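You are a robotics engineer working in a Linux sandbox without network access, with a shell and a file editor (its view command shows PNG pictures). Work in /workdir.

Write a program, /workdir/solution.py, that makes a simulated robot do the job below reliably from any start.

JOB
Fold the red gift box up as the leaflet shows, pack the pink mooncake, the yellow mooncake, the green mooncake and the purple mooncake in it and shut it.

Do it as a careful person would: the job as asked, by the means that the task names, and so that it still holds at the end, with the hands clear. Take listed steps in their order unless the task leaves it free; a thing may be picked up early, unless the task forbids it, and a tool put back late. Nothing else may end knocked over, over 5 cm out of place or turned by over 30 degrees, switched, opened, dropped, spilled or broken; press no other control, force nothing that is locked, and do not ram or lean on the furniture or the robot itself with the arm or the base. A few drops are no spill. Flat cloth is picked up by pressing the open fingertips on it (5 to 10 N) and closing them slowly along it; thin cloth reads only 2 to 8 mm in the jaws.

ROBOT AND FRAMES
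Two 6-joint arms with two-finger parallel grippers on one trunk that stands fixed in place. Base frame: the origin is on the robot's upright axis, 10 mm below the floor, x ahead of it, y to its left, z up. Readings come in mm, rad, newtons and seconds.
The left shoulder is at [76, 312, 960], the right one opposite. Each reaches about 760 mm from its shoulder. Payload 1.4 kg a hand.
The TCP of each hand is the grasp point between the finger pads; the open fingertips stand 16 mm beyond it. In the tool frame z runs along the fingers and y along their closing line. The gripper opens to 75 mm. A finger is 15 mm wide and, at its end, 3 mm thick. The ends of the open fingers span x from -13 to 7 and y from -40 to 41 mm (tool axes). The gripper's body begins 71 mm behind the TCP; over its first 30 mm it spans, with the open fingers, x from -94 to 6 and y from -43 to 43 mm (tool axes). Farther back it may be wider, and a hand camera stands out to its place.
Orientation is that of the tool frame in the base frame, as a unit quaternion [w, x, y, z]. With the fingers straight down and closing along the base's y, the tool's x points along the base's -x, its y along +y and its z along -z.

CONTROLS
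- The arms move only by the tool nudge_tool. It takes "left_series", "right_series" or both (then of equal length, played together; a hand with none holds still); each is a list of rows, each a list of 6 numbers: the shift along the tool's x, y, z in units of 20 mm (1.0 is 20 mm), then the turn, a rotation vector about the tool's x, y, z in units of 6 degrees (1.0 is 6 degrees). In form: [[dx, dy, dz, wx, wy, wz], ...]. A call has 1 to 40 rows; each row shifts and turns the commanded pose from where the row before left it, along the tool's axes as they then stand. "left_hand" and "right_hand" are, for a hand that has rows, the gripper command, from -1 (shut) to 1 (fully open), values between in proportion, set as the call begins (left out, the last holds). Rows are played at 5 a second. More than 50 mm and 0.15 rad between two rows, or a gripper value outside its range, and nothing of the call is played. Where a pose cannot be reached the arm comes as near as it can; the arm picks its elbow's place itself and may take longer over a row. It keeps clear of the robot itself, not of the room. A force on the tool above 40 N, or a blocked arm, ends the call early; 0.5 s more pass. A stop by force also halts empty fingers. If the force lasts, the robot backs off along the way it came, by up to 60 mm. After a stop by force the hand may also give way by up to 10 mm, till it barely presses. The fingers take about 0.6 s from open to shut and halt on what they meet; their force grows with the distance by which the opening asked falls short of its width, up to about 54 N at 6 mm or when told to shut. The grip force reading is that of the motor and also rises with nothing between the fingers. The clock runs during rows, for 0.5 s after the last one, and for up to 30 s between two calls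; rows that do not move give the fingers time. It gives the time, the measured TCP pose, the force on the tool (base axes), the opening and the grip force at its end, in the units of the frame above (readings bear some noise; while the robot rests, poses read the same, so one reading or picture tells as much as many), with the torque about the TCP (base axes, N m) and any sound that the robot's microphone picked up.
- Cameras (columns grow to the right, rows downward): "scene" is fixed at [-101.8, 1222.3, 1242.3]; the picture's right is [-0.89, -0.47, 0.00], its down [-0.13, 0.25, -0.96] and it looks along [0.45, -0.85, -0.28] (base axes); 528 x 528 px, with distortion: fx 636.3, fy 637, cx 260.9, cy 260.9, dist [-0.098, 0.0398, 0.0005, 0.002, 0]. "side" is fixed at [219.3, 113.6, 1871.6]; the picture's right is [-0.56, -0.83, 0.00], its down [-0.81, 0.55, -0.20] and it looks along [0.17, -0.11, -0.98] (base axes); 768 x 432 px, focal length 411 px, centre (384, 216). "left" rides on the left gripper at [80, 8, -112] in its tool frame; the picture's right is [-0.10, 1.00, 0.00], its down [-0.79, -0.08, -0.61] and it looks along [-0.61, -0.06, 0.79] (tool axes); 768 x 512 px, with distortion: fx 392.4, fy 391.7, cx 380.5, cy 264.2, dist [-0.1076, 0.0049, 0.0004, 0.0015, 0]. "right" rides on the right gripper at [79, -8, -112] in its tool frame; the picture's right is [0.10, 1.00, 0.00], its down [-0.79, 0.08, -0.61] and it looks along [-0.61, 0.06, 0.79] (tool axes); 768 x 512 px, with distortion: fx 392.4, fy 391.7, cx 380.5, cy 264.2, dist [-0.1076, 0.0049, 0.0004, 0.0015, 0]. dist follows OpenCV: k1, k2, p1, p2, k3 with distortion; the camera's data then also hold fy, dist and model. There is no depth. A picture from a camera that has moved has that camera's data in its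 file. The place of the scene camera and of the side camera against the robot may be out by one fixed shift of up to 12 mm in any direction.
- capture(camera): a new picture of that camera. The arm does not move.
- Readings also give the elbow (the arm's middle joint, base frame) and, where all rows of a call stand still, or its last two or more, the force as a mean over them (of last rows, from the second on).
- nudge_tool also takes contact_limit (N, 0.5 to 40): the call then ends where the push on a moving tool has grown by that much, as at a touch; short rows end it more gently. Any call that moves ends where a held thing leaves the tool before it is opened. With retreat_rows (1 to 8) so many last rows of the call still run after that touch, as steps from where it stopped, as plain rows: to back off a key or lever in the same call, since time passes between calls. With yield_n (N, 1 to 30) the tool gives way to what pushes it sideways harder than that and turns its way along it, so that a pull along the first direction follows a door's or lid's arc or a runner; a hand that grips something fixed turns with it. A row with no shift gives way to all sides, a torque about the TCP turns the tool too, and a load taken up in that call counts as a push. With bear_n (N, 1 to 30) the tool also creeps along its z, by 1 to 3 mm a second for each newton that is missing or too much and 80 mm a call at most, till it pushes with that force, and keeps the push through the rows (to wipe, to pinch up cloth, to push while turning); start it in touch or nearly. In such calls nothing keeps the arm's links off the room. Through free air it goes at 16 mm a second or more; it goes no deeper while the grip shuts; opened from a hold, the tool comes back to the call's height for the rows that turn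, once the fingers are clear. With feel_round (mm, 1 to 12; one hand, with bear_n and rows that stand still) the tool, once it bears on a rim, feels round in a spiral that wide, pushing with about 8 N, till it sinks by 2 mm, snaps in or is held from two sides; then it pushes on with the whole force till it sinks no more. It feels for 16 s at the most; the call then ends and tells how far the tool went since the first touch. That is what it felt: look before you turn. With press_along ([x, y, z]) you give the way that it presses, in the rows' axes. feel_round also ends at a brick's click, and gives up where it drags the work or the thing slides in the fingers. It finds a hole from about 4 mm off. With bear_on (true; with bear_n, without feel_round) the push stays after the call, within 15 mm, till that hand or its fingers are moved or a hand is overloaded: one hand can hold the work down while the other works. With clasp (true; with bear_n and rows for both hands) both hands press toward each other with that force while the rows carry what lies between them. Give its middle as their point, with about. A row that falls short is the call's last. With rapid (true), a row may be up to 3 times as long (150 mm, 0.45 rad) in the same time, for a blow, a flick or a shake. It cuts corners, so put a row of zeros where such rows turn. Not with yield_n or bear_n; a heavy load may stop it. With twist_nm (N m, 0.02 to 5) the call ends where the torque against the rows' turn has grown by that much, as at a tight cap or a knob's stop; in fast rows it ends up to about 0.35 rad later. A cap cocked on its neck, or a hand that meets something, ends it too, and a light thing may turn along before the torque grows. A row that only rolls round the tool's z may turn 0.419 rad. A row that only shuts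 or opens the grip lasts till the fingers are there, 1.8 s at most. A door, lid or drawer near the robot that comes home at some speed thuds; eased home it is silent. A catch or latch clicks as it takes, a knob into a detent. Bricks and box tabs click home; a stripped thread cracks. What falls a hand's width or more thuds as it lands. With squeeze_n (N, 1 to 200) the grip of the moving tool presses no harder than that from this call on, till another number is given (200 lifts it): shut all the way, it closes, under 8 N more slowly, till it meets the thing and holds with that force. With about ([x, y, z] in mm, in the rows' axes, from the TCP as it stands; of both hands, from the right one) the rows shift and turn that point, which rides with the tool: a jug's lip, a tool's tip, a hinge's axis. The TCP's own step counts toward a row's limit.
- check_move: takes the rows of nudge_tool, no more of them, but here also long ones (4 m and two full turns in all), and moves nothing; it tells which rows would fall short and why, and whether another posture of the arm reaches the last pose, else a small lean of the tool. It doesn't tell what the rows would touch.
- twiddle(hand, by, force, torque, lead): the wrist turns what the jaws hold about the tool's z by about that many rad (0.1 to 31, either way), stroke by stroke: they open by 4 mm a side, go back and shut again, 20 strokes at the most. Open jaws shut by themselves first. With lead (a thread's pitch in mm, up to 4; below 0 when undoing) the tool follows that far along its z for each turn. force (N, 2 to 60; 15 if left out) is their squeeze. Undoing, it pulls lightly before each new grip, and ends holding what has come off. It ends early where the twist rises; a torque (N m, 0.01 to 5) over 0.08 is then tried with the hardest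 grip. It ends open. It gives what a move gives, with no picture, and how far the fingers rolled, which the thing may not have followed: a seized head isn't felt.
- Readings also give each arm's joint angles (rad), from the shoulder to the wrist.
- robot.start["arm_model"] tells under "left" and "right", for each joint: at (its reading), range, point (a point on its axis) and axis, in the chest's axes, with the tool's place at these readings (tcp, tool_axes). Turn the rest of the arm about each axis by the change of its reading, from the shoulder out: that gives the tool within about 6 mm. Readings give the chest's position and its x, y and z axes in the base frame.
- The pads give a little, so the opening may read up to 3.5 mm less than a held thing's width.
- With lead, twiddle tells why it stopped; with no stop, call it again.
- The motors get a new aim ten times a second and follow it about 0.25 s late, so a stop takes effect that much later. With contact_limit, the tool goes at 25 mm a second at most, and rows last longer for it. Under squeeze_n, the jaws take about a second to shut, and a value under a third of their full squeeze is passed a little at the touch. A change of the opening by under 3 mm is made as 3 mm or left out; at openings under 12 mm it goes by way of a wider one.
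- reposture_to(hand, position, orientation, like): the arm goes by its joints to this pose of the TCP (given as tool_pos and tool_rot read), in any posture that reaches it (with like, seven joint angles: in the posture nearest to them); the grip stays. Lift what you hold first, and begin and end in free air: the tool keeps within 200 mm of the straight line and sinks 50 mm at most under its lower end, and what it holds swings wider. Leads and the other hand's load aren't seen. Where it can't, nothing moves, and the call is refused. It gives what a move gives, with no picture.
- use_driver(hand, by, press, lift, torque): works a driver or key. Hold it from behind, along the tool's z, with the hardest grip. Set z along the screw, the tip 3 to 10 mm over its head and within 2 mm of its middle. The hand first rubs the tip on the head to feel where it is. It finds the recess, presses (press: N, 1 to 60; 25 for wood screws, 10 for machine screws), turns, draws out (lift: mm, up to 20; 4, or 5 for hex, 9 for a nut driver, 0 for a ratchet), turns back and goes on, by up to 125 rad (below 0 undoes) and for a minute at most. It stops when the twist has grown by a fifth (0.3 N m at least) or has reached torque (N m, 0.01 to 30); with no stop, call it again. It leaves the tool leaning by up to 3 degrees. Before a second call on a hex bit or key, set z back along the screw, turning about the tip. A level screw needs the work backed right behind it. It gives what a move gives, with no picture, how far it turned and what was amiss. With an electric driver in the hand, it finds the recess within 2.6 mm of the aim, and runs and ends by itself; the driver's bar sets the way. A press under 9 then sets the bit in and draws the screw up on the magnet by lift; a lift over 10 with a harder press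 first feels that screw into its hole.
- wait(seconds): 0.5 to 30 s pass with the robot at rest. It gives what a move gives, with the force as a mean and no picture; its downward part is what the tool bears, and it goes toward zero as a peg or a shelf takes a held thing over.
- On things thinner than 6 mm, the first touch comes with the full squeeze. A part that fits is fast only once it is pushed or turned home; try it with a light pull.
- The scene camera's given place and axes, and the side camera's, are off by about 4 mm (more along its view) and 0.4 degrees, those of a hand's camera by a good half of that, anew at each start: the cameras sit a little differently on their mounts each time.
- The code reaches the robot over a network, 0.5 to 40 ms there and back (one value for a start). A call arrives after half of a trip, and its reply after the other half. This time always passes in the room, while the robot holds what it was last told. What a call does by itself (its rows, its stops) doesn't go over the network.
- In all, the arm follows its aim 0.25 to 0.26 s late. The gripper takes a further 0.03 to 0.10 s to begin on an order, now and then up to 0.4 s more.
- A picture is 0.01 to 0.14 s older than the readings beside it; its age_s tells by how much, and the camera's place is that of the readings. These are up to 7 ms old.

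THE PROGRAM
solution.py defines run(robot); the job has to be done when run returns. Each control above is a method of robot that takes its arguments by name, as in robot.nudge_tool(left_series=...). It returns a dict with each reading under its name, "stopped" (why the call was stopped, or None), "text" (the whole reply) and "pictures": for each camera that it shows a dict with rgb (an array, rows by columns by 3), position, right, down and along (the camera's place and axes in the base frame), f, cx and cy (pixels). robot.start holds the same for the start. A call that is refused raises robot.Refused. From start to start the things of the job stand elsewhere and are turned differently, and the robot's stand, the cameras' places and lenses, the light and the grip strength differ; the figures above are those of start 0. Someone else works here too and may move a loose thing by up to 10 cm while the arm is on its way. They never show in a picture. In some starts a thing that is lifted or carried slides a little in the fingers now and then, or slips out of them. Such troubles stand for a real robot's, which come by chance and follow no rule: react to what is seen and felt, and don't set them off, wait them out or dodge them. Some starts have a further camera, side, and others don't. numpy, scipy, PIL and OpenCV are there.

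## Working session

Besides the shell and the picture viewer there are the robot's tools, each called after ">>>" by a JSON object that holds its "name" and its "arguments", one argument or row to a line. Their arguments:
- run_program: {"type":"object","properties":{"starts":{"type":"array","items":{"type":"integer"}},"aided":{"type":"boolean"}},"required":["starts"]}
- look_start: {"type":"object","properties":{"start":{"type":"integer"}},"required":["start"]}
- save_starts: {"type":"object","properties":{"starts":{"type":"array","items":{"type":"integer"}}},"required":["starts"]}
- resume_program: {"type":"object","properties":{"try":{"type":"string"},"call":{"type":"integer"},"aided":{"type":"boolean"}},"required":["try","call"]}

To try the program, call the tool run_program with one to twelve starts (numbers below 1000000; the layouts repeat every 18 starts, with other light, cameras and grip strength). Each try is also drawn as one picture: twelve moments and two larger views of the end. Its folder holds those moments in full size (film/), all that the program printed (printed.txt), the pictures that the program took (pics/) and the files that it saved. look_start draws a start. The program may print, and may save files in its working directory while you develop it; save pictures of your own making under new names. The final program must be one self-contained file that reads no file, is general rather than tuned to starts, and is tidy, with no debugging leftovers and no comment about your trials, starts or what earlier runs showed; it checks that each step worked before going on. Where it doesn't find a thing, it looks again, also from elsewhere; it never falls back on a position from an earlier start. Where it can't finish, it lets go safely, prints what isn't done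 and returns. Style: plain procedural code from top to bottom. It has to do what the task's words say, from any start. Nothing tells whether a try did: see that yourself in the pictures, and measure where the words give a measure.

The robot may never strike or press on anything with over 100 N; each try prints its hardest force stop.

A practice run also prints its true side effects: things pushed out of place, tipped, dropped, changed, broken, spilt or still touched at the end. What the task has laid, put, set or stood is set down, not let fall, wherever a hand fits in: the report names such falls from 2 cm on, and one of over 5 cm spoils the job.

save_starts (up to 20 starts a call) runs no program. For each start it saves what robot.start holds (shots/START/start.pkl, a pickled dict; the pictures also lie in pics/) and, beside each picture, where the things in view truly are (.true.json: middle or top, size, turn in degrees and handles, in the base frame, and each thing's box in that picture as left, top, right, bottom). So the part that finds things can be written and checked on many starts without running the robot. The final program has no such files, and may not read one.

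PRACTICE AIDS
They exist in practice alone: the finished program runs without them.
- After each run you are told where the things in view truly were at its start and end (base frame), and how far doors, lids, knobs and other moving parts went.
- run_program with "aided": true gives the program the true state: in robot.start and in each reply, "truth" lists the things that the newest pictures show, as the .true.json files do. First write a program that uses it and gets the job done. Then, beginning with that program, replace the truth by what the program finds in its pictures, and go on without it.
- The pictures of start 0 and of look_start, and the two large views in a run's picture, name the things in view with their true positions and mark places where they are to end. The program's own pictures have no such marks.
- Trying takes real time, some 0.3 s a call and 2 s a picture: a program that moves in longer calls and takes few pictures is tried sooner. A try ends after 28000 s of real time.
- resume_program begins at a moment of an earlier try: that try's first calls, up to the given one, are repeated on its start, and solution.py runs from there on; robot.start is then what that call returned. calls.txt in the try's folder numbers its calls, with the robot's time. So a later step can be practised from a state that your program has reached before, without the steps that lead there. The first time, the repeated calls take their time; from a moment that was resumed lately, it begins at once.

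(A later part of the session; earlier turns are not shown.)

```bash
cd /workdir && ls && wc -l src/* && cat src/a_core.py
```

```text
ba.py
ck.py
cl.py
dry.py
ed.py
exp
fake.py
fitflat.py
fits013.pkl
fl.py
kfit.py
kin.py
lay.py
ld.py
lib0.py
lib1.py
lk.py
m.py
mk.py
o
ov.py
pics
plan.py
runs
s
shots
sim.py
sm.py
solution.py
src
src_080
src_old
start0
sur.py
t.py
t2.py
tips.py
tl.py
tr.py
truth18.pkl
util.py
v
worlds.pkl
  375 src/a_core.py
  202 src/b_see.py
  126 src/b_table.py
  134 src/c_look.py
  148 src/d_cakes.py
   78 src/e_place.py
  182 src/f_walls.py
  130 src/g_sides.py
   51 src/h_pack.py
  106 src/i_lid.py
   50 src/y_run.py
  131 src/z_dev.py
 1713 total
"""Fold the red gift box as its leaflet shows, pack the four mooncakes and shut it.

Lengths are in mm. The box frame has its origin on the table under the middle of the box's
floor, with u to the box's right and v toward its lid.
"""
import cv2
import numpy as np
from scipy.ndimage import map_coordinates
from scipy.optimize import least_squares
from scipy.spatial.transform import Rotation

HANDS = ("left", "right")
SIDE = {"left": -1, "right": 1}
OTHER = {"left": "right", "right": "left"}


class Unfinished(Exception):
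    """A step that cannot be completed."""


def until(done, count, trouble):
    """Number the attempts at a step till it is done, and give up when they have run out."""
    for attempt in range(count):
        if done():
            return
        yield attempt
    if not done():
        raise Unfinished(trouble)


# ---------------------------------------------------------------- rotations

DOWN = np.diag([-1.0, 1.0, -1.0])
UP = np.array([0.0, 0.0, 1.0])
FREE = np.zeros(3)


def rot(vector):
    return cv2.Rodrigues(np.asarray(vector, float))[0]


def unrot(matrix):
    return Rotation.from_matrix(matrix).as_rotvec()


def turn(axis, degrees):
    return rot(np.eye(3)["xyz".index(axis)] * np.radians(degrees))


def cos(degrees):
    return np.cos(np.radians(degrees))


def sin(degrees):
    return np.sin(np.radians(degrees))


def wrap(degrees, period=360):
    return (degrees + period / 2) % period - period / 2


def between(a, marks, values):
    """Interpolate between tuples."""
    return np.array([np.interp(a, marks, column) for column in zip(*values)])


# ---------------------------------------------------------------- the blank

CARD = 2.5


def cut_blank():
    """Each panel's parent, a point on its crease, the way it extends from there, and its outline."""
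    def both(half):
        return half + [(-u, v) for u, v in half[::-1]]

    panels = {
        "floor": (None, None, None, both([(88.5, -64), (88.5, 64)])),
        "front wall": ("floor", (0, -64), (0, -1), both([(4, -113), (12.5, -122.7), (86, -122.7), (86, -64)])),
        "back wall": ("floor", (0, 64), (0, 1), both([(86, 64), (86, 122.7)])),
        "lid": ("back wall", (0, 122.7), (0, 1), both([(78, 122.7), (78, 246.3)])),
        "tuck flap": ("lid", (0, 246.3), (0, 1), both([(73, 246.3), (73, 280), (70, 290), (62, 297.5), (52, 300.3)])),
    }
    ear = [(85.2, 68.2), (141.5, 68.2), (145.7, 72.5), (145.7, 104.6), (120.7, 118.4), (85.2, 120.7)]
    wing = [(77.5, 125), (87, 127.3), (97, 134), (107, 144.6), (117, 159.7), (126.6, 178.4), (126.6, 224.3),
            (77.5, 241.5)]
    for side, s in SIDE.items():
        for name, parent, outline in (
                ("outer wall", "floor", [(88.5, -66.3), (146.5, -66.3), (146.5, 66.3), (88.5, 66.3)]),
                ("wall top", side + " outer wall", [(146.5, -61.8), (153, -61.8), (153, 61.8), (146.5, 61.8)]),
                ("inner wall", side + " wall top", [(153, -61.6), (210.3, -58.7), (210.3, 58.7), (153, 61.6)]),
                ("front ear", "front wall", [(u, -v) for u, v in ear]),
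                ("back ear", "back wall", ear),
                ("lid wing", "lid", wing)):
            panels[f"{side} {name}"] = (parent, (s * outline[0][0], 0), (s, 0), [(s * u, v) for u, v in outline])
    return panels


PANELS = cut_blank()
CREASES = list(PANELS)[1:]

# ---------------------------------------------------------------- what the pictures tell
# One vector holds the box's place (x, y, table height, heading in degrees), its creases' angles
# (degrees), each arm's errors (joint zeros, then its mount's shift and tilt, then its camera's
# tilt, in mrad and mm), each fixed camera's errors, and the leeway granted to each hand's newest picture.

BOX = np.arange(4)
FOLD = {name: 4 + i for i, name in enumerate(CREASES)}
ERRORS = {"left": np.arange(20, 35), "right": np.arange(35, 50), "scene": np.arange(50, 56), "side": np.arange(56, 62)}
LEEWAY = {"left": np.arange(62, 68), "right": np.arange(68, 74)}
ARM_DOUBT = [30, 30, 30, 60, 50, 60, 8, 5, 5, 10, 15, 5, 4, 4, 4]
CAMERA_DOUBT = [8, 8, 8, 7, 7, 7]
ARM_USUAL = [0, 0, 0, 0, 0, 0, 7, 0, 0, 0, -18, 0, 0, 0, 0]
FIRST_BELIEF = np.r_[450, 0, 740, np.zeros(17), ARM_USUAL * 2, np.zeros(24)]
FIRST_DOUBT = np.r_[30, 30, 20, 5, [0.01] * 16, ARM_DOUBT * 2, CAMERA_DOUBT * 2, [1, 1, 1, 4, 4, 4] * 2]
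belief = FIRST_BELIEF.copy()
covariance = np.diag(FIRST_DOUBT ** 2)


def doubt(indices, amount):
    """Allow for these figures having changed by about this much."""
    covariance[indices, indices] += np.square(amount)


def angle(crease):
    return belief[FOLD[crease]]


def settle(angles):
    """Note creases that are known to stay at these angles."""
    for name, degrees in angles.items():
        belief[FOLD[name]] = degrees
        notes["settled"].add(name)


def panel_frames(state):
    """For each panel, the rotation and shift that take its flat outline into the base frame."""
    frames = {"floor": (turn("z", state[3]), state[:3] + CARD / 2 * UP)}
    for name in CREASES:
        parent, crease, way, _ = PANELS[name]
        rotation, shift = frames[parent]
        fold = rot(np.array([way[1], -way[0], 0]) * np.radians(state[FOLD[name]]))
        crease = np.array([*crease, 0])
        frames[name] = (rotation @ fold, shift + rotation @ (crease - fold @ crease))
    return frames


# ---------------------------------------------------------------- the arms
# A pose is the place of the point between the fingers' ends, and the tool's axes.

TIP = 16
SINKING = 80  # mm a second at most
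JOINT_LOW = np.array([-2.583, -1.535, 0.035, -1.535, 0.035, -2.059])
JOINT_HIGH = np.array([3.019, 2.059, 3.054, 1.535, 3.106, 2.059])
STIFFNESS = np.array([80, 80, 80, 10, 10, 10]) * 1000.0  # N mm per rad
FRICTION = np.array([6, 19, 14, 15, 15, 17]) / 1000      # rad that a joint trails its aim
SAG = np.array([0, -2, -2, 0, 0, 0]) / 1000              # rad
PLAY = np.array([4, 3, 0, 3.5, 4.5, 4]) / 1000           # rad that a link trails its motor
FLEX = np.array([0, 1.8, 0.5, 21, 16, 0]) / 1000         # rad per N m of the arm's own weight
arms = {hand: {} for hand in HANDS}
notes = {"clicks": 0, "holder": None, "tabs": {"left": 0, "right": 0}, "settled": set(), "done": []}


def forward(hand, joints):
    """The nominal pose at these joint angles, and the torque of the arm's weight on each joint."""
    s = -SIDE[hand]
    points = np.array([[60, 0, 919], [80, 0, 960], [80, 0, 1224], [325, 0, 1284], [364.5, 0, 1210], [325, 0, 1175],
                       [281, 0, 1027.7]]) + [0, 300 * s, 0]
    axes = np.array([[0, 0, -s], [0, 1, 0], [0, 1, 0], [0, 1, 0], [s, 0, 0], [0, 0, s]], float)
    tool = DOWN
    for i, change in enumerate(joints - np.array([0, 0, 1, 1, 1, 0]) * np.pi / 2):
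        step = rot(axes[i] * change)
        points[i + 1:] = points[i] + (points[i + 1:] - points[i]) @ step.T
        axes[i + 1:] = axes[i + 1:] @ step.T
        tool = step @ tool
    centres = np.array([points[0], points[1:3].mean(0), points[2:4].mean(0), points[3], points[4],
                        points[6] + tool @ [-30, 0, -120]])
    borne = np.triu(np.ones((6, 6))) * [0, 11.8, 9.8, 4.4, 3.9, 7.8]
    moment = (borne @ centres - borne.sum(1)[:, None] * points[:6]) / 1000
    return points[6], tool, moment[:, 0] * axes[:, 1] - moment[:, 1] * axes[:, 0]


def inverse(hand, place, tool):
    """The nominal joint angles for a pose, and how far they are from a limit (below 0: out of reach)."""
    s = -SIDE[hand]
    wrist = place + tool @ [-44, 0, -182.3] - [60, 300 * s, 960]
    bearing = np.arctan2(wrist[1], wrist[0])
    local = rot([0, 0, -bearing]) @ tool @ DOWN
    pitch = np.arctan2(local[0, 2], local[2, 2])
    roll = -np.arcsin(np.clip(local[1, 2], -1, 1))
    spin = np.arctan2(local[1, 0], local[1, 1])
    out, up = np.hypot(wrist[0], wrist[1]) - 20 + 74 * np.sin(pitch), wrist[2] + 74 * np.cos(pitch)
    span, upper, fore = np.hypot(out, up), 264, np.hypot(245, 60)
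    bend = np.arccos(np.clip((span ** 2 - upper ** 2 - fore ** 2) / (2 * upper * fore), -1, 1))
    shoulder = np.arctan2(out, up) - np.arctan2(fore * np.sin(bend), upper + fore * np.cos(bend))
    elbow = bend + np.arctan2(60, 245)
    joints = np.array([-s * bearing, shoulder, elbow, np.pi + pitch - shoulder - elbow, np.pi / 2 + s * roll, s * spin])
    return joints, min((joints - JOINT_LOW).min(), (JOINT_HIGH - joints).min(), (512 - span) / 100)


def true_pose(hand, joints, drift, state):
    """Where the hand really is when its joints read so, having last moved the way of drift."""
    error = state[ERRORS[hand]]
    place, tool, _ = forward(hand, joints + error[:6] / 1000 + FLEX * forward(hand, joints)[2] - PLAY * drift)
    mount, tilt = np.array([60, -300 * SIDE[hand], 920]), rot(error[9:12] / 1000)
    return mount + error[6:9] + tilt @ (place - mount), tilt @ tool


def joints_for(hand, place, tool, *_):
    """The joint readings that really bring the hand to a pose, and how far they are from a limit."""
    error = belief[ERRORS[hand]]
    mount, tilt = np.array([60, -300 * SIDE[hand], 920]), rot(error[9:12] / 1000)
    joints, margin = inverse(hand, mount + tilt.T @ (place - mount - error[6:9]), tilt.T @ tool)
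    stretched = margin < min((joints - JOINT_LOW).min(), (JOINT_HIGH - joints).min())
    joints = joints - error[:6] / 1000
    joints -= FLEX * forward(hand, joints)[2]
    return joints, min((joints - JOINT_LOW).min(), (JOINT_HIGH - joints).min(), margin if stretched else np.inf)


def take_readings(reply):
    notes["clicks"] += sum(line.count("click") for line in reply.get("text", "").splitlines() if line.startswith("heard"))
    for hand, arm in arms.items():
        tool = Rotation.from_quat(np.roll(reply[hand + "_tool_rot"], -1)).as_matrix()
        arm["read"] = (np.array(reply[hand + "_tool_pos"]) + TIP * tool[:, 2], tool)
        arm["joints"] = inverse(hand, *arm["read"])[0]
        arm["force"] = np.array(reply[hand + "_contact_force"])
        arm["torque"] = np.array(reply[hand + "_wrist_torque"])
        arm["gap"] = reply[hand + "_finger_gap"]


def where(hand):
    return true_pose(hand, arms[hand]["joints"], arms[hand]["drift"], belief)


def aim_of(hand):
    return true_pose(hand, arms[hand]["aim"], 0, belief)


def start_afresh(robot):
    """Tell both hands to be where they have got to, so that their commands are known again after a stop."""
    for hand, arm in arms.items():
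        place, tool = arm["read"]
        arm.update(told=arm["read"], aim=arm["joints"], drift=np.zeros(6), push=np.zeros(3))
        try:
            robot.reposture_to(hand=hand, position=(place - TIP * tool[:, 2]).tolist(), like=np.insert(arm["joints"], 2, 0).tolist(),
                               orientation=np.roll(Rotation.from_matrix(tool).as_quat(), 1).tolist())
        except robot.Refused as refusal:
            say('REFUSED', refusal)


def command_for(hand, place, tool, push, lead):
    """The pose to tell a soft arm so that it gets to this one and pushes with this force.

    lead is 1 to make up for the joints' friction, 0 to let it hold them where they are.
    """
    arm = arms[hand]
    joints = np.clip(joints_for(hand, place, tool)[0], JOINT_LOW, JOINT_HIGH)
    arm["drift"] = np.clip(arm["drift"] + 8 * lead * (joints - arm["aim"]) / FRICTION, -1, 1)
    arm["aim"], arm["push"] = joints, push
    told = joints + SAG + (lead * FRICTION + PLAY) * arm["drift"]
    if push.any():
        here = forward(hand, joints)[0]
        told += [(forward(hand, joints + step)[0] - here) @ push for step in np.eye(6) * 1e-4] / STIFFNESS * 1e4
    return forward(hand, np.clip(told, JOINT_LOW + 0.01, JOINT_HIGH - 0.01))[:2]


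def eased(hand, place, tool, push):
    """A goal with the hand turned as little as it takes to be within the arm's reach."""
    for _ in range(12):
        if joints_for(hand, place, tool)[1] > 0.02:
            break
        tool = max((turn(axis, way) @ tool for axis in "xyz" for way in (-2, 2)), key=lambda axes: joints_for(hand, place, axes)[1])
    return place, tool, push


def blend(first, second, share):
    return first[0] + (second[0] - first[0]) * share, first[1] @ rot(unrot(first[1].T @ second[1]) * share)


def steps_between(first, second, length, swing):
    return int(max(np.linalg.norm(second[0] - first[0]) / length,
                   np.linalg.norm(unrot(first[1].T @ second[1])) / swing)) + 1


def move(robot, ways, speed=150, rest=0.0, gap=None, lead=1, **options):
    """Move hands, in step, through their lists of a place, the tool's axes and the push (N) to give there."""
    poses = {hand: [(*aim_of(hand), arms[hand]["push"])] for hand in ways}
    for goals in zip(*ways.values()):
        legs = {hand: (poses[hand][-1], eased(hand, *goal)) for hand, goal in zip(ways, goals)}
        count = max(max(steps_between(old, new, speed / 5, 0.12), int(np.linalg.norm(new[2] - old[2]) / 10) + 1,
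                        int((old[0][2] - new[0][2]) / (SINKING / 5)) + 1) for old, new in legs.values())
        for hand, (old, new) in legs.items():
            poses[hand] += [(*blend(old, new, share), old[2] + (new[2] - old[2]) * share)
                            for share in np.linspace(0, 1, count + 1)[1:]]
    for hand in ways:
        if min(joints_for(hand, *pose)[1] for pose in poses[hand][1:]) < -0.25:
            raise Unfinished(f"the {hand} hand cannot reach far enough")
    rows = {hand: [] for hand in ways}
    for goals in list(zip(*poses.values()))[1:]:
        legs = {hand: (arms[hand]["told"], command_for(hand, *goal, lead)) for hand, goal in zip(ways, goals)}
        parts = max(steps_between(*leg, 46, 0.145) for leg in legs.values())
        for hand, leg in legs.items():
            for part in range(parts):
                (old, old_tool), (new, new_tool) = arms[hand]["told"], blend(*leg, (part + 1) / parts)
                shift = old_tool.T @ (new - TIP * new_tool[:, 2] - old + TIP * old_tool[:, 2])
                rows[hand].append(np.r_[shift / 20, np.degrees(unrot(old_tool.T @ new_tool)) / 6].tolist())
                arms[hand]["told"] = (new, new_tool)
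    for hand in ways:
        rows[hand] += [[0.0] * 6] * round(rest * 5)
        if gap is not None:
            options[hand + "_hand"] = gap / 37.5 - 1
    for first in range(0, len(rows[hand]), 40):
        reply = robot.nudge_tool(**{hand + "_series": rows[hand][first:first + 40] for hand in ways}, **options)
        take_readings(reply)
        if reply["stopped"] or "out of reach" in reply["text"]:
            start_afresh(robot)
            if "left the tool" in (reply["stopped"] or ""):
                break
            raise Unfinished(reply["stopped"] or "a hand could not get to where it was sent")
    return reply


def grip(robot, hand, gap, squeeze=200, seconds=0.8):
    """Open or shut a hand that stands still; give the reply."""
    reply = robot.nudge_tool(**{hand + "_series": [[0.0] * 6] * round(seconds * 5), hand + "_hand": gap / 37.5 - 1},
                             squeeze_n=squeeze)
    take_readings(reply)
    if reply["stopped"]:
        start_afresh(robot)
    return reply


def sole(tool):
    """How far the lowest corner of the shut fingers' end lies below its middle."""
    return np.array([0, 0, 5.5 * abs(tool[2, 0]) + 3 * abs(tool[2, 1])])


def box_pose(hand, place, attitude=(0, 0, 0), push=(0, 0, 0), jaw=0, box=belief):
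    """A goal in the box frame, mirrored for the left hand so that u counts toward the hand's own side.

    The attitude is in degrees: from pointing down with the jaws closing along u, the hand spins (its
    camera outward), leans (its fingers inward) and rakes (its fingers toward the lid). The point
    placed lies jaw mm along the closing line, toward the outer finger.
    """
    (spin, lean, rake), s, heading = attitude, SIDE[hand], turn("z", box[3])
    tool = heading @ turn("z", 90) @ turn("x", s * lean) @ turn("y", -rake) @ turn("z", s * spin) @ DOWN
    mirrored = heading * [s, 1, 1]
    return box[:3] + mirrored @ place + s * jaw * tool[:, 1] + sole(tool), tool, mirrored @ push


def in_box(hand):
    """Where the fingers' end is, in the same mirrored box frame."""
    place, tool = where(hand)
    return turn("z", -belief[3]) @ (place - sole(tool) - belief[:3]) * [SIDE[hand], 1, 1]


def go(robot, hands, *goals, **options):
    """Move one hand, or both alike, through goals given as for box_pose."""
    hands = [hands] if hands in HANDS else hands
    move(robot, {hand: [box_pose(hand, *goal) for goal in goals] for hand in hands}, **options)


def shifted(hand, pose, shift=(0, 0, 0), push=(0, 0, 0)):
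    """A goal that lies this far from a pose, in the mirrored box frame."""
    mirrored = turn("z", belief[3]) * [SIDE[hand], 1, 1]
    return pose[0] + mirrored @ shift, pose[1], mirrored @ push


def hinged(pose, v, z, degrees, push=(0, 0, 0)):
    """A goal that is a pose swung, top toward the box's front, about a line along u."""
    heading = turn("z", belief[3])
    centre, swing = belief[:3] + heading @ [0, v, z], heading @ turn("x", degrees) @ heading.T
    return centre + swing @ (pose[0] - centre), swing @ pose[1], heading @ push
```

```bash
cd /workdir && cat src/c_look.py src/d_cakes.py
```

```text
# ---------------------------------------------------------------- looking about

def park(robot, hands, **options):
    move(robot, {hand: [(np.array([230, -430 * SIDE[hand], 960]), DOWN, FREE)] for hand in hands}, speed=220, **options)


def fixed_cameras(robot):
    return [camera for camera in ("scene", "side") if camera in robot.start["pictures"]]


def look_around(robot, x, y, z, outward, tilt):
    """Pictures from both hands, held alike over the table."""
    move(robot, {hand: [(np.array([x, -y * s, z]), turn("z", -outward * s) @ turn("y", -tilt) @ DOWN, FREE)]
                 for hand, s in SIDE.items()}, speed=220, rest=0.4)
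    return [photograph(robot, hand) for hand in HANDS]


def find_blank(shots):
    """Set the belief to where the flat blank shows; tell whether it was found."""
    guesses = [np.r_[x + 60 * sin(heading), y - 60 * cos(heading), belief[2], heading, belief[4:]]
               for x in (350, 450, 550) for y in range(-400, 401, 100) for heading in range(-180, 180, 30)]
    guesses.sort(key=lambda state: -overlap(shots, state))
    guesses = [next(state for state in guesses if state[3] == heading) for heading in range(-180, 180, 30)]
    belief[:] = max((climb(shots, state, {0: 20, 1: 20, 3: 6}) for state in guesses), key=lambda state: overlap(shots, state))
    return overlap(shots, belief) > 60000


def learn_from(shot):
    """Refine the box's place and the errors of one camera and its arm."""
    free = np.r_[BOX, 20:62]
    for reaches in ((24, 16, 10, 6, 4, 3, 2, 2), (60, 50, 40, 30, 24, 16, 10, 6, 4, 3, 2, 2)):
        state, spread = fit([shot], free, reaches=reaches)
        share, count = agreement(shot, state)
        say('   learn', shot['camera'], '%.2f' % share, count, state[:4])
        if share > 0.8 and count > 80:
            return accept(free, state, spread)


def calibrate(robot, hand):
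    """Learn an arm's errors from its camera's views of the flat blank; give the pictures."""
    middle = np.r_[belief[:3] + turn("z", belief[3]) @ [0, 40, 0] - [40, 0, 0], -90]
    shots = []
    for view in (((150, -20, 170), (0, 10, 10)), ((60, 0, 150), (50, 10, 10)), ((60, 80, 110), (10, 15, 25)),
                 ((130, 40, 70), (-30, 45, 0)), ((170, 0, 60), (0, 5, 10)), ((40, -50, 80), (90, 25, 0)),
                 ((50, 0, 70), (80, 10, 20)), ((60, 0, 60), (0, 20, 15)), ((180, 0, 70), (0, 62, 5)),
                 ((245, 10, 185), (80, 45, 0))):
        goal = box_pose(hand, *view, box=middle)
        if joints_for(hand, *goal)[1] > 0.03:
            move(robot, {hand: [goal]}, speed=220, rest=0.2, gap=0)
            shots.append(photograph(robot, hand))
            learn_from(shots[-1])
    park(robot, [hand])
    return shots


def survey(robot):
    """Find the blank and learn the errors of the arms and cameras from it; give the pictures."""
    belief[:], covariance[:] = FIRST_BELIEF, np.diag(FIRST_DOUBT ** 2)
    shots = look_around(robot, 230, 430, 960, 0, 0) + [photograph(robot, camera) for camera in fixed_cameras(robot)]
    shots += look_around(robot, 350, 260, 1010, 0, 30) + look_around(robot, 330, 200, 980, -35, 10)
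    for hand in HANDS:
        found = [find_fingertips(shot) for shot in shots if shot["camera"] == hand]
        say('mount', found)
        arms[hand]["mount"] = np.median([shift for shift in found if shift is not None] or [FREE], axis=0)
    park(robot, HANDS)
    if not find_blank(shots):
        raise Unfinished("the flat box was not found")
    say('found', belief[:4], overlap(shots, belief))
    for shot in sorted(shots[::-1], key=lambda shot: shot["camera"] in HANDS):
        learn_from(shot)
    return shots + calibrate(robot, "left") + calibrate(robot, "right")


def find_things(robot):
    shots = survey(robot)
    first = next(shot for shot in shots if shot["camera"] == "scene")
    if agreement(photograph(robot, "scene"), belief)[0] < agreement(first, belief)[0] - 0.2:
        say('   RESURVEY')
        shots = survey(robot)  # the blank was moved meanwhile
    find_table(shots)
    for colour in SLOTS:
        cakes[colour] = spot_cake(shots, colour)
        if cakes[colour] is None:
            find_cake(robot, colour)


def stand_by(robot, hands):
    """Take hands to either side of the box, where their cameras see it."""
    middle = np.r_[np.clip(belief[0], 340, 430), np.clip(belief[1], -130, 130), belief[2], -90]
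    move(robot, {hand: [box_pose(hand, (245, 10, 185), (80, 45, 0), box=middle)] for hand in hands}, speed=200, rest=0.2, gap=0, squeeze_n=200)


def look(robot, expected={}, slid=4):
    """Bring the box's place and creases up to date; those that were worked on are expected at these angles."""
    hands = [hand for hand in HANDS if hand != notes["holder"]]
    stand_by(robot, hands)
    shots = [photograph(robot, camera) for camera in hands + fixed_cameras(robot)]
    worked, before = [FOLD[name] for name in expected if name not in notes["settled"]], belief.copy()
    free = [0, 1, 3] + [FOLD[name] for name in CREASES if name not in notes["settled"]]
    belief[worked] = [expected[CREASES[index - 4]] for index in worked]
    doubt([0, 1, 3], [slid, slid, slid / 2])
    doubt([FOLD[name] for name in ("front wall", "back wall", "lid")], 5)
    doubt([FOLD[name] for name in CREASES if 5 < abs(angle(name)) < 70], 4)
    doubt(worked, 15)
    strides = {0: 2 * slid, 1: 2 * slid, 3: slid / 2} | dict.fromkeys(worked, 20)
    guesses = [climb(shots, belief + (before - belief) * share, strides) for share in (0, 0.5, 1)[:1 + 2 * len(worked)]]
    plain, other = (fit(shots, free, guess, (10, 6, 4, 3, 2, 2)) for guess in (belief, max(guesses, key=lambda guess: overlap(shots, guess))))
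    accept(free, *(other if overlap(shots, other[0]) > overlap(shots, plain[0]) + 400 else plain))
    return shots


def withdraw(robot):
    """Let go of the card with both hands, and take them up and away from it."""
    for hand in sorted(HANDS, key=lambda hand: hand == notes["holder"]):
        place, tool = where(hand)
        back = -40 * tool[:, 2] * [place[0] > 380, 1, 1]
        move(robot, {hand: [(place + 2 * UP, tool, FREE)]}, gap=min(arms[hand]["gap"] + 20, 75), squeeze_n=200, rest=0.4)
        move(robot, {hand: [(place + back + rise * UP, tool, FREE) for rise in (15, 60)]}, speed=80)
    notes["holder"] = None


def work(robot, action, hand, expected, slid=4):
    """Do a piece of folding with one hand, and look at what has come of it."""
    try:
        action(robot, hand)
    except Unfinished as trouble:
        say('MISHAP', trouble)
        withdraw(robot)
        slid = 15
    look(robot, expected, slid)


# ---------------------------------------------------------------- handling the mooncakes

SLOTS = {"pink": (32, 31, 35), "yellow": (32, -24, 20), "green": (-32, 31, 35), "purple": (-32, -24, 20)}  # u, v, tilt


def edge_points(solids):
    return np.unique(np.vstack([np.linspace(solid, point, 7).reshape(-1, 3) for solid in solids for point in solid]).round(), axis=0)


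FINGER_POINTS = edge_points([np.vstack(pair) for pair in zip(FINGER_SECTIONS, FINGER_SECTIONS[1:])])
BODY_POINTS = edge_points(HAND_BODY)


def obstacles(wanted):
    """A map of the heights that a hand has to stay above on its way to a mooncake."""
    heights = np.zeros(GRID.shape[:2], np.float32)
    for colour in cakes.keys() - {wanted}:
        cv2.fillConvexPoly(heights, cv2.convexHull(np.int32(cells(cake_corners(cakes[colour])).round())), 26)
    heights[(GRID[..., 0] < CHEST) & (abs(GRID[..., 1]) < 445)] = 890 - belief[2]
    heights[np.hypot(GRID[..., 0] - 70, abs(GRID[..., 1]) - 300) < 80] = 999
    return cv2.dilate(np.max([heights, footprint(belief), notes["leaflet"]], axis=0), np.ones((3, 3)))


def clearance(goal, gap, heights):
    fingers = [(FINGER_POINTS + [0, gap / 2, 0]) * [1, s, 1] for s in (-1, 1)]
    points = goal[0] + np.vstack(fingers + [BODY_POINTS]) @ goal[1].T
    return (points[:, 2] - belief[2] - pick(heights, cells(points))).min()


def over(x, y, yaw, tilt, height, back=0):
    """A goal for a hand that holds a mooncake this high above the table, or is drawn back from there."""
    tool = turn("z", yaw) @ turn("y", -tilt) @ DOWN
    return np.array([x, y, belief[2] + 10 + height]) - back * tool[:, 2], tool, FREE


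def bearing_of(hand, place):
    return np.degrees(np.arctan2(place[1] + 300 * SIDE[hand], place[0] - 60))


def grasp_for(hand, cake, tilts, heights, slants=(0,)):
    """The first place, yaw and tilt with which a hand gets round a mooncake, or None."""
    yaws = sorted(cake[2] + np.arange(0, 360, 90), key=lambda yaw: abs(wrap(yaw - bearing_of(hand, cake))))
    for grasp in ((*cake[:2], yaw + slant, tilt) for slant in slants for tilt in tilts for yaw in yaws[:3]):
        if joints_for(hand, *over(*grasp, 0))[1] > 0.02 and clearance(over(*grasp, 0), 70, heights) > 2:
            return grasp


def find_cake(robot, colour):
    """Look for a mooncake all over the table."""
    for view in ((350, 260, 1010, 0, 30), (300, 380, 980, 25, 10), (330, 200, 1040, -35, 10), (230, 430, 960, 0, 0)):
        cake = spot_cake(look_around(robot, *view) + [photograph(robot, camera) for camera in fixed_cameras(robot)], colour)
        if cake is not None:
            cakes[colour] = cake
            return
    raise Unfinished(f"the {colour} mooncake was not found")


def keep_track(shots):
    """Note the mooncakes that are plainly not where they were."""
    for colour in cakes:
        cake = spot_cake(shots, colour)
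        if cake is not None and 35 < np.linalg.norm((cake - cakes[colour])[:2]) < 200:
            say('   TRACK', colour, cake - cakes[colour])
            cakes[colour] = cake


def has_cake(hand):
    return 43 < arms[hand]["gap"] < 53


def watch_cake(robot, hand, colour):
    """Follow a mooncake with a hand's camera till it lies still; tell whether it is in view."""
    for _ in range(8):
        before, cake = cakes[colour], spot_cake([photograph(robot, hand)], colour)
        say('   spot', colour, cake if cake is None else cake - cakes[colour])
        if cake is None:
            return False
        cakes[colour] = cake
        if np.linalg.norm((cake - before)[:2]) < 2:
            break
        robot.wait(seconds=0.5)
    return True


def take_cake(robot, hand, colour, grasp):
    """Take hold of a mooncake; tell whether that worked. If not, its place has been looked up again."""
    heights, believed = obstacles(colour), cakes[colour]
    hover = next((way for way in ((30, 50), (30, 25)) if clearance(over(*grasp, way[0] - 15, way[1] + 10), 70, heights) > 2), (45, 0))
    move(robot, {hand: [over(*grasp, 60 + hover[0], hover[1]), over(*grasp, *hover)]}, gap=70, squeeze_n=200, speed=200, rest=0.2)
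    if watch_cake(robot, hand, colour):
        shift = cakes[colour] - believed
        if np.linalg.norm(shift[:2]) > 15 or abs(wrap(shift[2], 90)) > 12:
            move(robot, {hand: [over(*grasp, 60 + hover[0], hover[1])]})
            return False
        grasp = (*cakes[colour][:2], grasp[2] + wrap(shift[2], 90), grasp[3])
        move(robot, {hand: [over(*grasp, 28), over(*grasp, 0)]}, speed=50, rest=0.2)
        grip(robot, hand, 0, 4, 2.4)
        if has_cake(hand):
            arms[hand]["taken"] = colour, grasp
            return True
        grip(robot, hand, 75)
    move(robot, {hand: [over(*grasp, 65), over(*grasp, 140)]})
    find_cake(robot, colour)
    return False


def spare_place(hand, colour, tilt, allowed, heights):
    """A grasp that sets a mooncake down at an allowed place, if possible near, roomy and handy; or None."""
    places = GRID[::3, ::3][allowed[::3, ::3]]
    away = {name: np.linalg.norm(places - cake[:2], axis=1) for name, cake in cakes.items()}
    crowding = sum(np.maximum(100 - away[name], 0) * (name != colour) for name in cakes)
    stretch = np.linalg.norm(places - [60, -300 * SIDE[hand]], axis=1)
    for index in np.argsort(away[colour] + 10 * crowding + 300 * (stretch > 495 + 2 * SLOTS[colour][2])):
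        for swing in (0, -45, 45) if crowding[index] < 22 and stretch[index] < 640 else ():
            grasp = grasp_for(hand, (*places[index], bearing_of(hand, places[index]) + swing), [tilt], heights)
            if grasp:
                return grasp


def plan_move(colour, zone):
    """A hand, and its grasps at both ends, for moving a mooncake well into a zone of the map; or None."""
    heights, near_leaflet = obstacles(colour), cv2.dilate(notes["leaflet"], np.ones((17, 17))) > 0
    allowed = cv2.erode(np.uint8(zone & (on_table(GRID) > 30) & ~near_leaflet), np.ones((7, 7))) > 0
    for hand in sorted(HANDS, key=lambda hand: SIDE[hand] * cakes[colour][1]):
        grasp = grasp_for(hand, cakes[colour], (15, 25, 35, 42, 48, -10), heights, (0, -15, 15))
        place = grasp and spare_place(hand, colour, grasp[3], allowed, heights)
        if place:
            return hand, colour, grasp, place


def set_down(robot, hand, colour, place, height=44):
    """Carry the held mooncake to a place on the table; tell whether it stayed in the fingers."""
    move(robot, {hand: [shifted(hand, aim_of(hand), height * UP), over(*place, height), over(*place, 18)]}, speed=120, rest=0.2)
    if has_cake(hand):
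        move(robot, {hand: [over(*place, -1)]}, speed=35, rest=0.2)
        cakes[colour] = np.array(place[:3])
    arrived, arms[hand]["taken"] = has_cake(hand), None
    grip(robot, hand, 64)
    move(robot, {hand: [shifted(hand, aim_of(hand), rise * UP) for rise in (35, 120)]})
    return arrived


def move_cake(robot, hand, colour, grasp, place):
    if take_cake(robot, hand, colour, grasp) and not set_down(robot, hand, colour, place):
        find_cake(robot, colour)
    park(robot, [hand])
```

```bash
cd /workdir && cat src/e_place.py src/f_walls.py
```

```text
# ---------------------------------------------------------------- laying the blank ready

NEAR, FAR = 338, 395  # how far ahead the box lies for raising its first walls, and for the rest
OUTLINE = np.vstack([rim[::8, :2] for rim in RIMS.values()])


def room_for(place, heading):
    """The pose nearest to this one in which the blank lies on the table, clear of the leaflet and the robot."""
    room = cv2.distanceTransform(np.uint8((notes["leaflet"] == 0) & (GRID[..., 0] > CHEST - 35)), cv2.DIST_L2, 5) * CELL
    places, axes = GRID[np.linalg.norm(GRID - place, axis=-1) < 250], turn("z", -heading)[:2, :2]
    crowding = np.maximum(10 - pick(room, cells(places[:, None] + OUTLINE @ axes)), 0).sum(1)
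    overhang = np.maximum(-on_table(places[:, None] + FACES["floor"][:, :2] @ axes).min(1), 0)
    return np.r_[places[(np.linalg.norm((places - place) * [1.5, 1], axis=1) + 3 * crowding + 20 * overhang).argmin()], heading]


def route():
    """The poses through which the blank is slid to where it is folded."""
    swing, shift = wrap(-90 - belief[3]), room_for((NEAR, 0), -90)[:2] - belief[:2]
    count = int(max(abs(swing) / 40, np.linalg.norm(shift) / 130)) + 1
    return [room_for(belief[:2] + shift * share, belief[3] + swing * share) for share in np.linspace(0, 1, count + 1)[1:]]


def out_of_the_way():
    """A map of the places where a mooncake is safe from the sliding blank and the folding hands."""
    poses, swept = np.array([belief[[0, 1, 3]], *route()]), 0
    for step in np.arange(0, len(poses) - 0.9, 0.25):
        x, y, heading = between(step, range(len(poses)), poses)
        swept = swept + footprint(np.r_[x, y, belief[2], heading, belief[4:]])
    ahead, left = GRID[..., 0] - FAR, GRID[..., 1] - poses[-1, 1]
    safe = cv2.distanceTransform(np.uint8(swept == 0), cv2.DIST_L2, 5) * CELL > 40
    marks = (-110, -80, 110, 140)
    return safe & ((left > np.interp(ahead, marks, (285, 350, 350, 235))) | (-left > np.interp(ahead, marks, (285, 350, 350, 285))))


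def next_move():
    """How to move one of the mooncakes that are in the way, or None."""
    safe = out_of_the_way()
    in_the_way = [colour for colour in cakes if pick(safe, cells(cakes[colour][None]))[0] < 0.5]
    say('awkward', in_the_way)
    return next(filter(None, (plan_move(colour, safe) for colour in sorted(in_the_way, key=lambda name: cakes[name][0]))), None)


def make_room(robot):
    for _ in range(12):
        plan = next_move()
        if plan is None:
            return
        move_cake(robot, *plan)


def drag(robot, x, y, heading):
    """Slide the blank over the table under a fingertip of each hand."""
    swing, start = wrap(heading - belief[3]), belief[:3].copy()
    def way(hand, share, height=0.0, push=0.0):
        spot = lambda t: start + t * (np.r_[x, y, start[2]] - start) + turn("z", swing * (t - 0.5)) @ [0, -108 * SIDE[hand], 0]
        ahead = spot(share + 0.01) - spot(share)
        tool = turn("x", 35 * SIDE[hand]) @ turn("z", 90 * SIDE[hand]) @ DOWN
        return spot(share) + sole(tool) + (CARD + height) * UP, tool, push * (0.55 * ahead / (np.linalg.norm(ahead) + 1e-6) - UP)
    move(robot, {hand: [way(hand, 0, 100), way(hand, 0, 14)] for hand in HANDS}, gap=0, rest=0.2)
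    move(robot, {hand: [way(hand, 0, -2), (*way(hand, 0)[:2], -9 * UP)] for hand in HANDS}, speed=35)
    move(robot, {hand: [way(hand, share, 0, 9) for share in np.linspace(0, 1, 7)] for hand in HANDS}, speed=70)
    move(robot, {hand: [(*where(hand), -8 * UP), way(hand, 1, 4), way(hand, 1, 60)] for hand in HANDS})
    belief[[0, 1, 3]] = x, y, wrap(heading)


def lay_ready(robot):
    def in_place():
        pose = route()[0]
        return np.abs((pose[:2] - belief[:2]) / [12, 20]).max() < 1 and abs(wrap(pose[2] - belief[3])) < 5

    look(robot)
    make_room(robot)
    for _ in until(in_place, 11, "the blank could not be slid into place"):
        drag(robot, *route()[0])
        keep_track(look(robot, slid=20))
        make_room(robot)


# ---------------------------------------------------------------- the front and back walls

def reach(hand, goals):
    return min(joints_for(hand, *box_pose(hand, *goal))[1] for goal in goals)


def hold(robot, hand, u, v, attitude, push=(0, 0, -20), gap=0):
    go(robot, hand, ((u + 20, v - 30, 110), attitude), ((u, v - 15, 65), attitude), ((u, v, 15), attitude), gap=gap, speed=200, rest=0.2)
    go(robot, hand, ((u, v, 1), attitude), speed=35)
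    move(robot, {hand: [shifted(hand, where(hand), push=push)]}, lead=0)


def let_go(robot, hand, shift=(20, 0, 100)):
    pose = where(hand)
    move(robot, {hand: [shifted(hand, pose, way) for way in (3 * UP, 12 * UP, shift)]})


def curl_wing(robot, hand):
    """Bend up a lid wing that lies flat: one finger pins the lid, and the other lifts the wing's edge as the hand rolls."""
    rake = next((r for r in (25, 35) if reach(hand, [((88, 195, 24), (0, -40, r)), ((93, 195, 0), (0, 0, r))]) > 0.08), 42)
    inward, push = np.array([-1.0, 0, 0]), -19 * UP
    middle, along = np.array([98.0, 195, 0]), shifted(hand, where(hand), push=inward)[2]
    go(robot, hand, (middle + 70 * UP, (0, 2, rake)), (middle + 14 * UP, (0, 2, rake)), gap=68, rest=0.4)
    middle[:2] += (middle - in_box(hand))[:2] * 0.5
    go(robot, hand, (middle - UP, (0, 2, rake)), speed=30)
    middle = in_box(hand) * [1, 1, 0] + UP
    go(robot, hand, (middle, (0, 3.5, rake), push))
    for lean in np.arange(2.6, -1.5, -0.7):  # till both fingers bear
        go(robot, hand, (middle, (0, lean, rake), push))
        if np.cross(along, UP) @ arms[hand]["torque"] > -0.1:
            break
    go(robot, hand, (middle, (0, lean, rake), push), gap=0, squeeze_n=12, rest=0.6)
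    pin = middle + 38 * inward
    for a in np.linspace(3, 36, 6):
        push = push + 0.5 * (np.interp(a, (8, 16), (3, 5)) + along @ arms[hand]["force"]) * inward
        goal = pin + (arms[hand]["gap"] / 2 + 4) * (sin(a + 2) * UP - cos(a + 2) * inward), (0, -a, rake), push - a / 10 * UP
        if arms[hand]["gap"] < 45 or reach(hand, [goal]) < 0.02:
            break
        go(robot, hand, goal, rest=1.6 * (a == 36))
    move(robot, {hand: [(*aim_of(hand), -10 * UP)]}, gap=min(75, arms[hand]["gap"] + 6), squeeze_n=200)
    let_go(robot, hand, 50 * UP - 25 * inward)


def on_panel(hand, panel, spot, angles, clear=0.0):
    """A spot just outside a panel, and the way that folds it, with creases at these angles (mirrored box frame)."""
    state = belief.copy()
    state[BOX] = 0
    state[[FOLD[name] for name in angles]] = list(angles.values())
    rotation, shift = panel_frames(state)[panel]
    mirror = np.array([SIDE[hand], 1, 1])
    return np.maximum((rotation @ (mirror * [*spot, -clear]) + shift) * mirror, (-999, -999, 0.5)), rotation[:, 2] * mirror


def back_wall(robot, hand):
    """Raise the lid and back wall as one, on a finger slid in under the lid's bent wing."""
    def fork(a, force):
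        place, normal = on_panel(hand, "lid", (80, 190), {"back wall": a}, 1)
        return np.maximum(place, (0, 0, 4)), (0.8 * a, 67, np.interp(a, (0, 50), (10, 0))), normal * force, 37.5
    go(robot, hand, ((160, 190, 50), (0, 67, 10), FREE, 37.5), gap=75)
    hold(robot, OTHER[hand], 45, -25, (90, 42, 10), (0, 0, -24))
    go(robot, hand, ((150, 190, 14), (0, 67, 10), FREE, 37.5), rest=0.4)
    go(robot, hand, ((135, 190, 4), (0, 67, 10), FREE, 37.5), fork(0, 0), speed=35)
    go(robot, hand, *[fork(a, 3) for a in (5, 15, 30, 45, 60, 80, 100)], speed=80, rest=2)
    go(robot, hand, fork(75, 0), fork(50, 0))
    move(robot, {hand: [shifted(hand, aim_of(hand), (80, -15, 20))]})
    let_go(robot, OTHER[hand], (80, 0, 60))


def on_wall(hand, a, depth=30, push=(0, 0, 0)):
    """A goal with the front wall between the jaws when it stands at this angle."""
    return hinged(box_pose(hand, (42 + 0.3 * (30 - depth), -64, 60 - depth), (90, 36, 0)), -64, 0, 90 - a, push)


def has_card(hand):
    return 1 < arms[hand]["gap"] < 5


def front_wall(robot, hand):
    """Rock the blank up by pressing its lid flat, pinch the raised front wall, and bend it while lowering it."""
    other, bend = OTHER[hand], angle("back wall")
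    def on_lid(a, clear=2):
        return on_panel(other, "lid", (20, 160), {"back wall": a}, -clear)[0], (90, 22, 18)
    def rocked(a, floor, depth=30):
        return hinged(on_wall(hand, a, depth), 64, 0, -floor)
    go(robot, other, ((150, 60, 150), (80, 22, 18)), on_lid(bend, 25), gap=0)
    go(robot, other, *[on_lid(a) for a in np.linspace(bend, 2, 6)], speed=50)
    move(robot, {hand: [box_pose(hand, (150, -80, 230), (80, 40, 30)), rocked(0, bend - 3, -30)]}, gap=60, rest=0.2)
    move(robot, {hand: [rocked(0, bend - 3)]}, speed=70)
    grip(robot, hand, 0, 40, 1.4)
    if not has_card(hand):
        move(robot, {hand: [rocked(0, bend, -40), box_pose(hand, (150, -80, 230), (80, 40, 30))]}, gap=60, squeeze_n=200)
        go(robot, other, on_lid(bend / 2), on_lid(bend, 25), speed=50)
        return
    go(robot, other, ((30, 155, 30), (90, 22, 18)), ((200, 130, 110), (80, 30, 15)), ((260, 60, 200), (40, 30, 15)))
    move(robot, {hand: [rocked(90 * t, (bend - 3) * (1 - t)) for t in np.linspace(0.2, 1, 5)]}, speed=70)
    move(robot, {hand: [on_wall(hand, a, 30, -4 * UP) for a in (110, 130)]}, speed=70, rest=3)
    move(robot, {hand: [on_wall(hand, a, 30, -2 * UP) for a in (110, 90)]}, speed=70)
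    notes["holder"] = hand
    carry(robot, hand, max(FAR, belief[0]), belief[1] * (abs(belief[1]) > 30), -90)
    clasp(robot, None)


def press_crease(robot, hand, face):
    """Press a wall that is bent far inward until its ears give a little, so that it springs back to upright."""
    go(robot, hand, face(140, 8), rest=0.2, speed=60)
    first = in_box(hand)[2]
    for force in np.arange(11, 25, 1.5):
        go(robot, hand, face(132 + force, force), rest=0.2)
        if in_box(hand)[2] < first - 6:
            break
    robot.wait(seconds=5)


def set_back(robot, hand):
    name = "back wall"
    def face(a, force, down=0, v=104, u=50):
        place, normal = on_panel(hand, name, (u, v), {name: a}, 5)
        return place, (0, np.interp(a, (100, 140), (68, 42)), 0), normal * force - down * UP
    start = angle(name) - 10
    go(robot, hand, face(90, 0, 0, 180, 190), face(start, 0, 0, 180, 160), gap=0)
    hold(robot, OTHER[hand], 135, -18, (25, 50, 0), (0, 0, -24))
    go(robot, hand, face(start, 0, 0, 180), face(90, 1.5, 0, 180), face(112, 2, 0, 178), speed=100)
    go(robot, hand, face(114, 1.5, 3, 170), face(125, 2, 4, 130), face(135, 2, 5, 110), speed=60)
    press_crease(robot, hand, lambda a, force: face(a, 3, force - 2))
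    go(robot, hand, face(138, 2, 3), face(115, 0, 0, 125), face(95, 0, 0, 150), face(75, 0, 0, 170), face(75, 0, 0, 180, 170), speed=100)
    let_go(robot, OTHER[hand], (60, 0, 120))


def clasp(robot, hand):
    """Have this hand, or none, hold the box down by its front wall."""
    holder = notes["holder"]
    if hand not in (holder, None):
        attitude, v = (90, 36, 0), on_panel(hand, "front wall", (42, -115), {})[0][1]
        go(robot, hand, ((75, v - 10, 130), attitude), ((44, v, 70), attitude), gap=45, speed=200, rest=0.2)
        go(robot, hand, ((42, (v - 130) / 3, 30), attitude), speed=70)
        go(robot, hand, ((42, -64, 30), attitude), gap=0, squeeze_n=25, rest=0.6)
        grip(robot, hand, 0, 25)
        if not has_card(hand):
            raise Unfinished("the front wall could not be held")
        belief[FOLD["front wall"]] = 90
    if holder not in (hand, None):
        pose = where(holder)
        move(robot, {holder: [shifted(holder, pose, 2 * UP)]})
        move(robot, {holder: [shifted(holder, pose, 2 * UP)]}, gap=45, squeeze_n=200, rest=0.2)
        move(robot, {holder: [shifted(holder, pose, way) for way in (55 * UP, (60, -15, 100), (150, 0, 130))]})
    notes["holder"] = hand
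    if hand:
        bear_down(robot, hand)


def carry(robot, hand, x, y, heading):
    """Slide the clasped box to a place."""
    place, tool = aim_of(hand)
    swing = turn("z", wrap(heading - belief[3]))
    move(robot, {hand: [([x, y, belief[2]] + swing @ (place - belief[:3]), swing @ tool, FREE)]}, speed=70, rest=0.2)
    belief[[0, 1, 3]] = x, y, heading


def bear_down(robot, hand, force=15):
    move(robot, {hand: [shifted(hand, where(hand), push=-force * UP)]}, lead=0)


def raise_back(robot):
    for _ in until(lambda: angle("back wall") > 32, 6, "the back wall did not rise"):
        if angle("right lid wing") < 11:
            work(robot, curl_wing, "right", {"right lid wing": 20})
        else:
            work(robot, back_wall, "right", {"back wall": 48})


def raise_front(robot):
    for _ in until(lambda: angle("front wall") > 45, 3, "the front wall did not rise"):
        work(robot, front_wall, "left", {"front wall": 71, "back wall": angle("back wall") - 5}, 8)


def stand_back_wall(robot):
    for attempt in until(lambda: angle("back wall") > 82, 3, "the back wall does not stay up"):
        if attempt == 2 and angle("back wall") > 76:
            return
        work(robot, set_back, "right", {"back wall": 90, "left back ear": -15, "right back ear": -15})
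```

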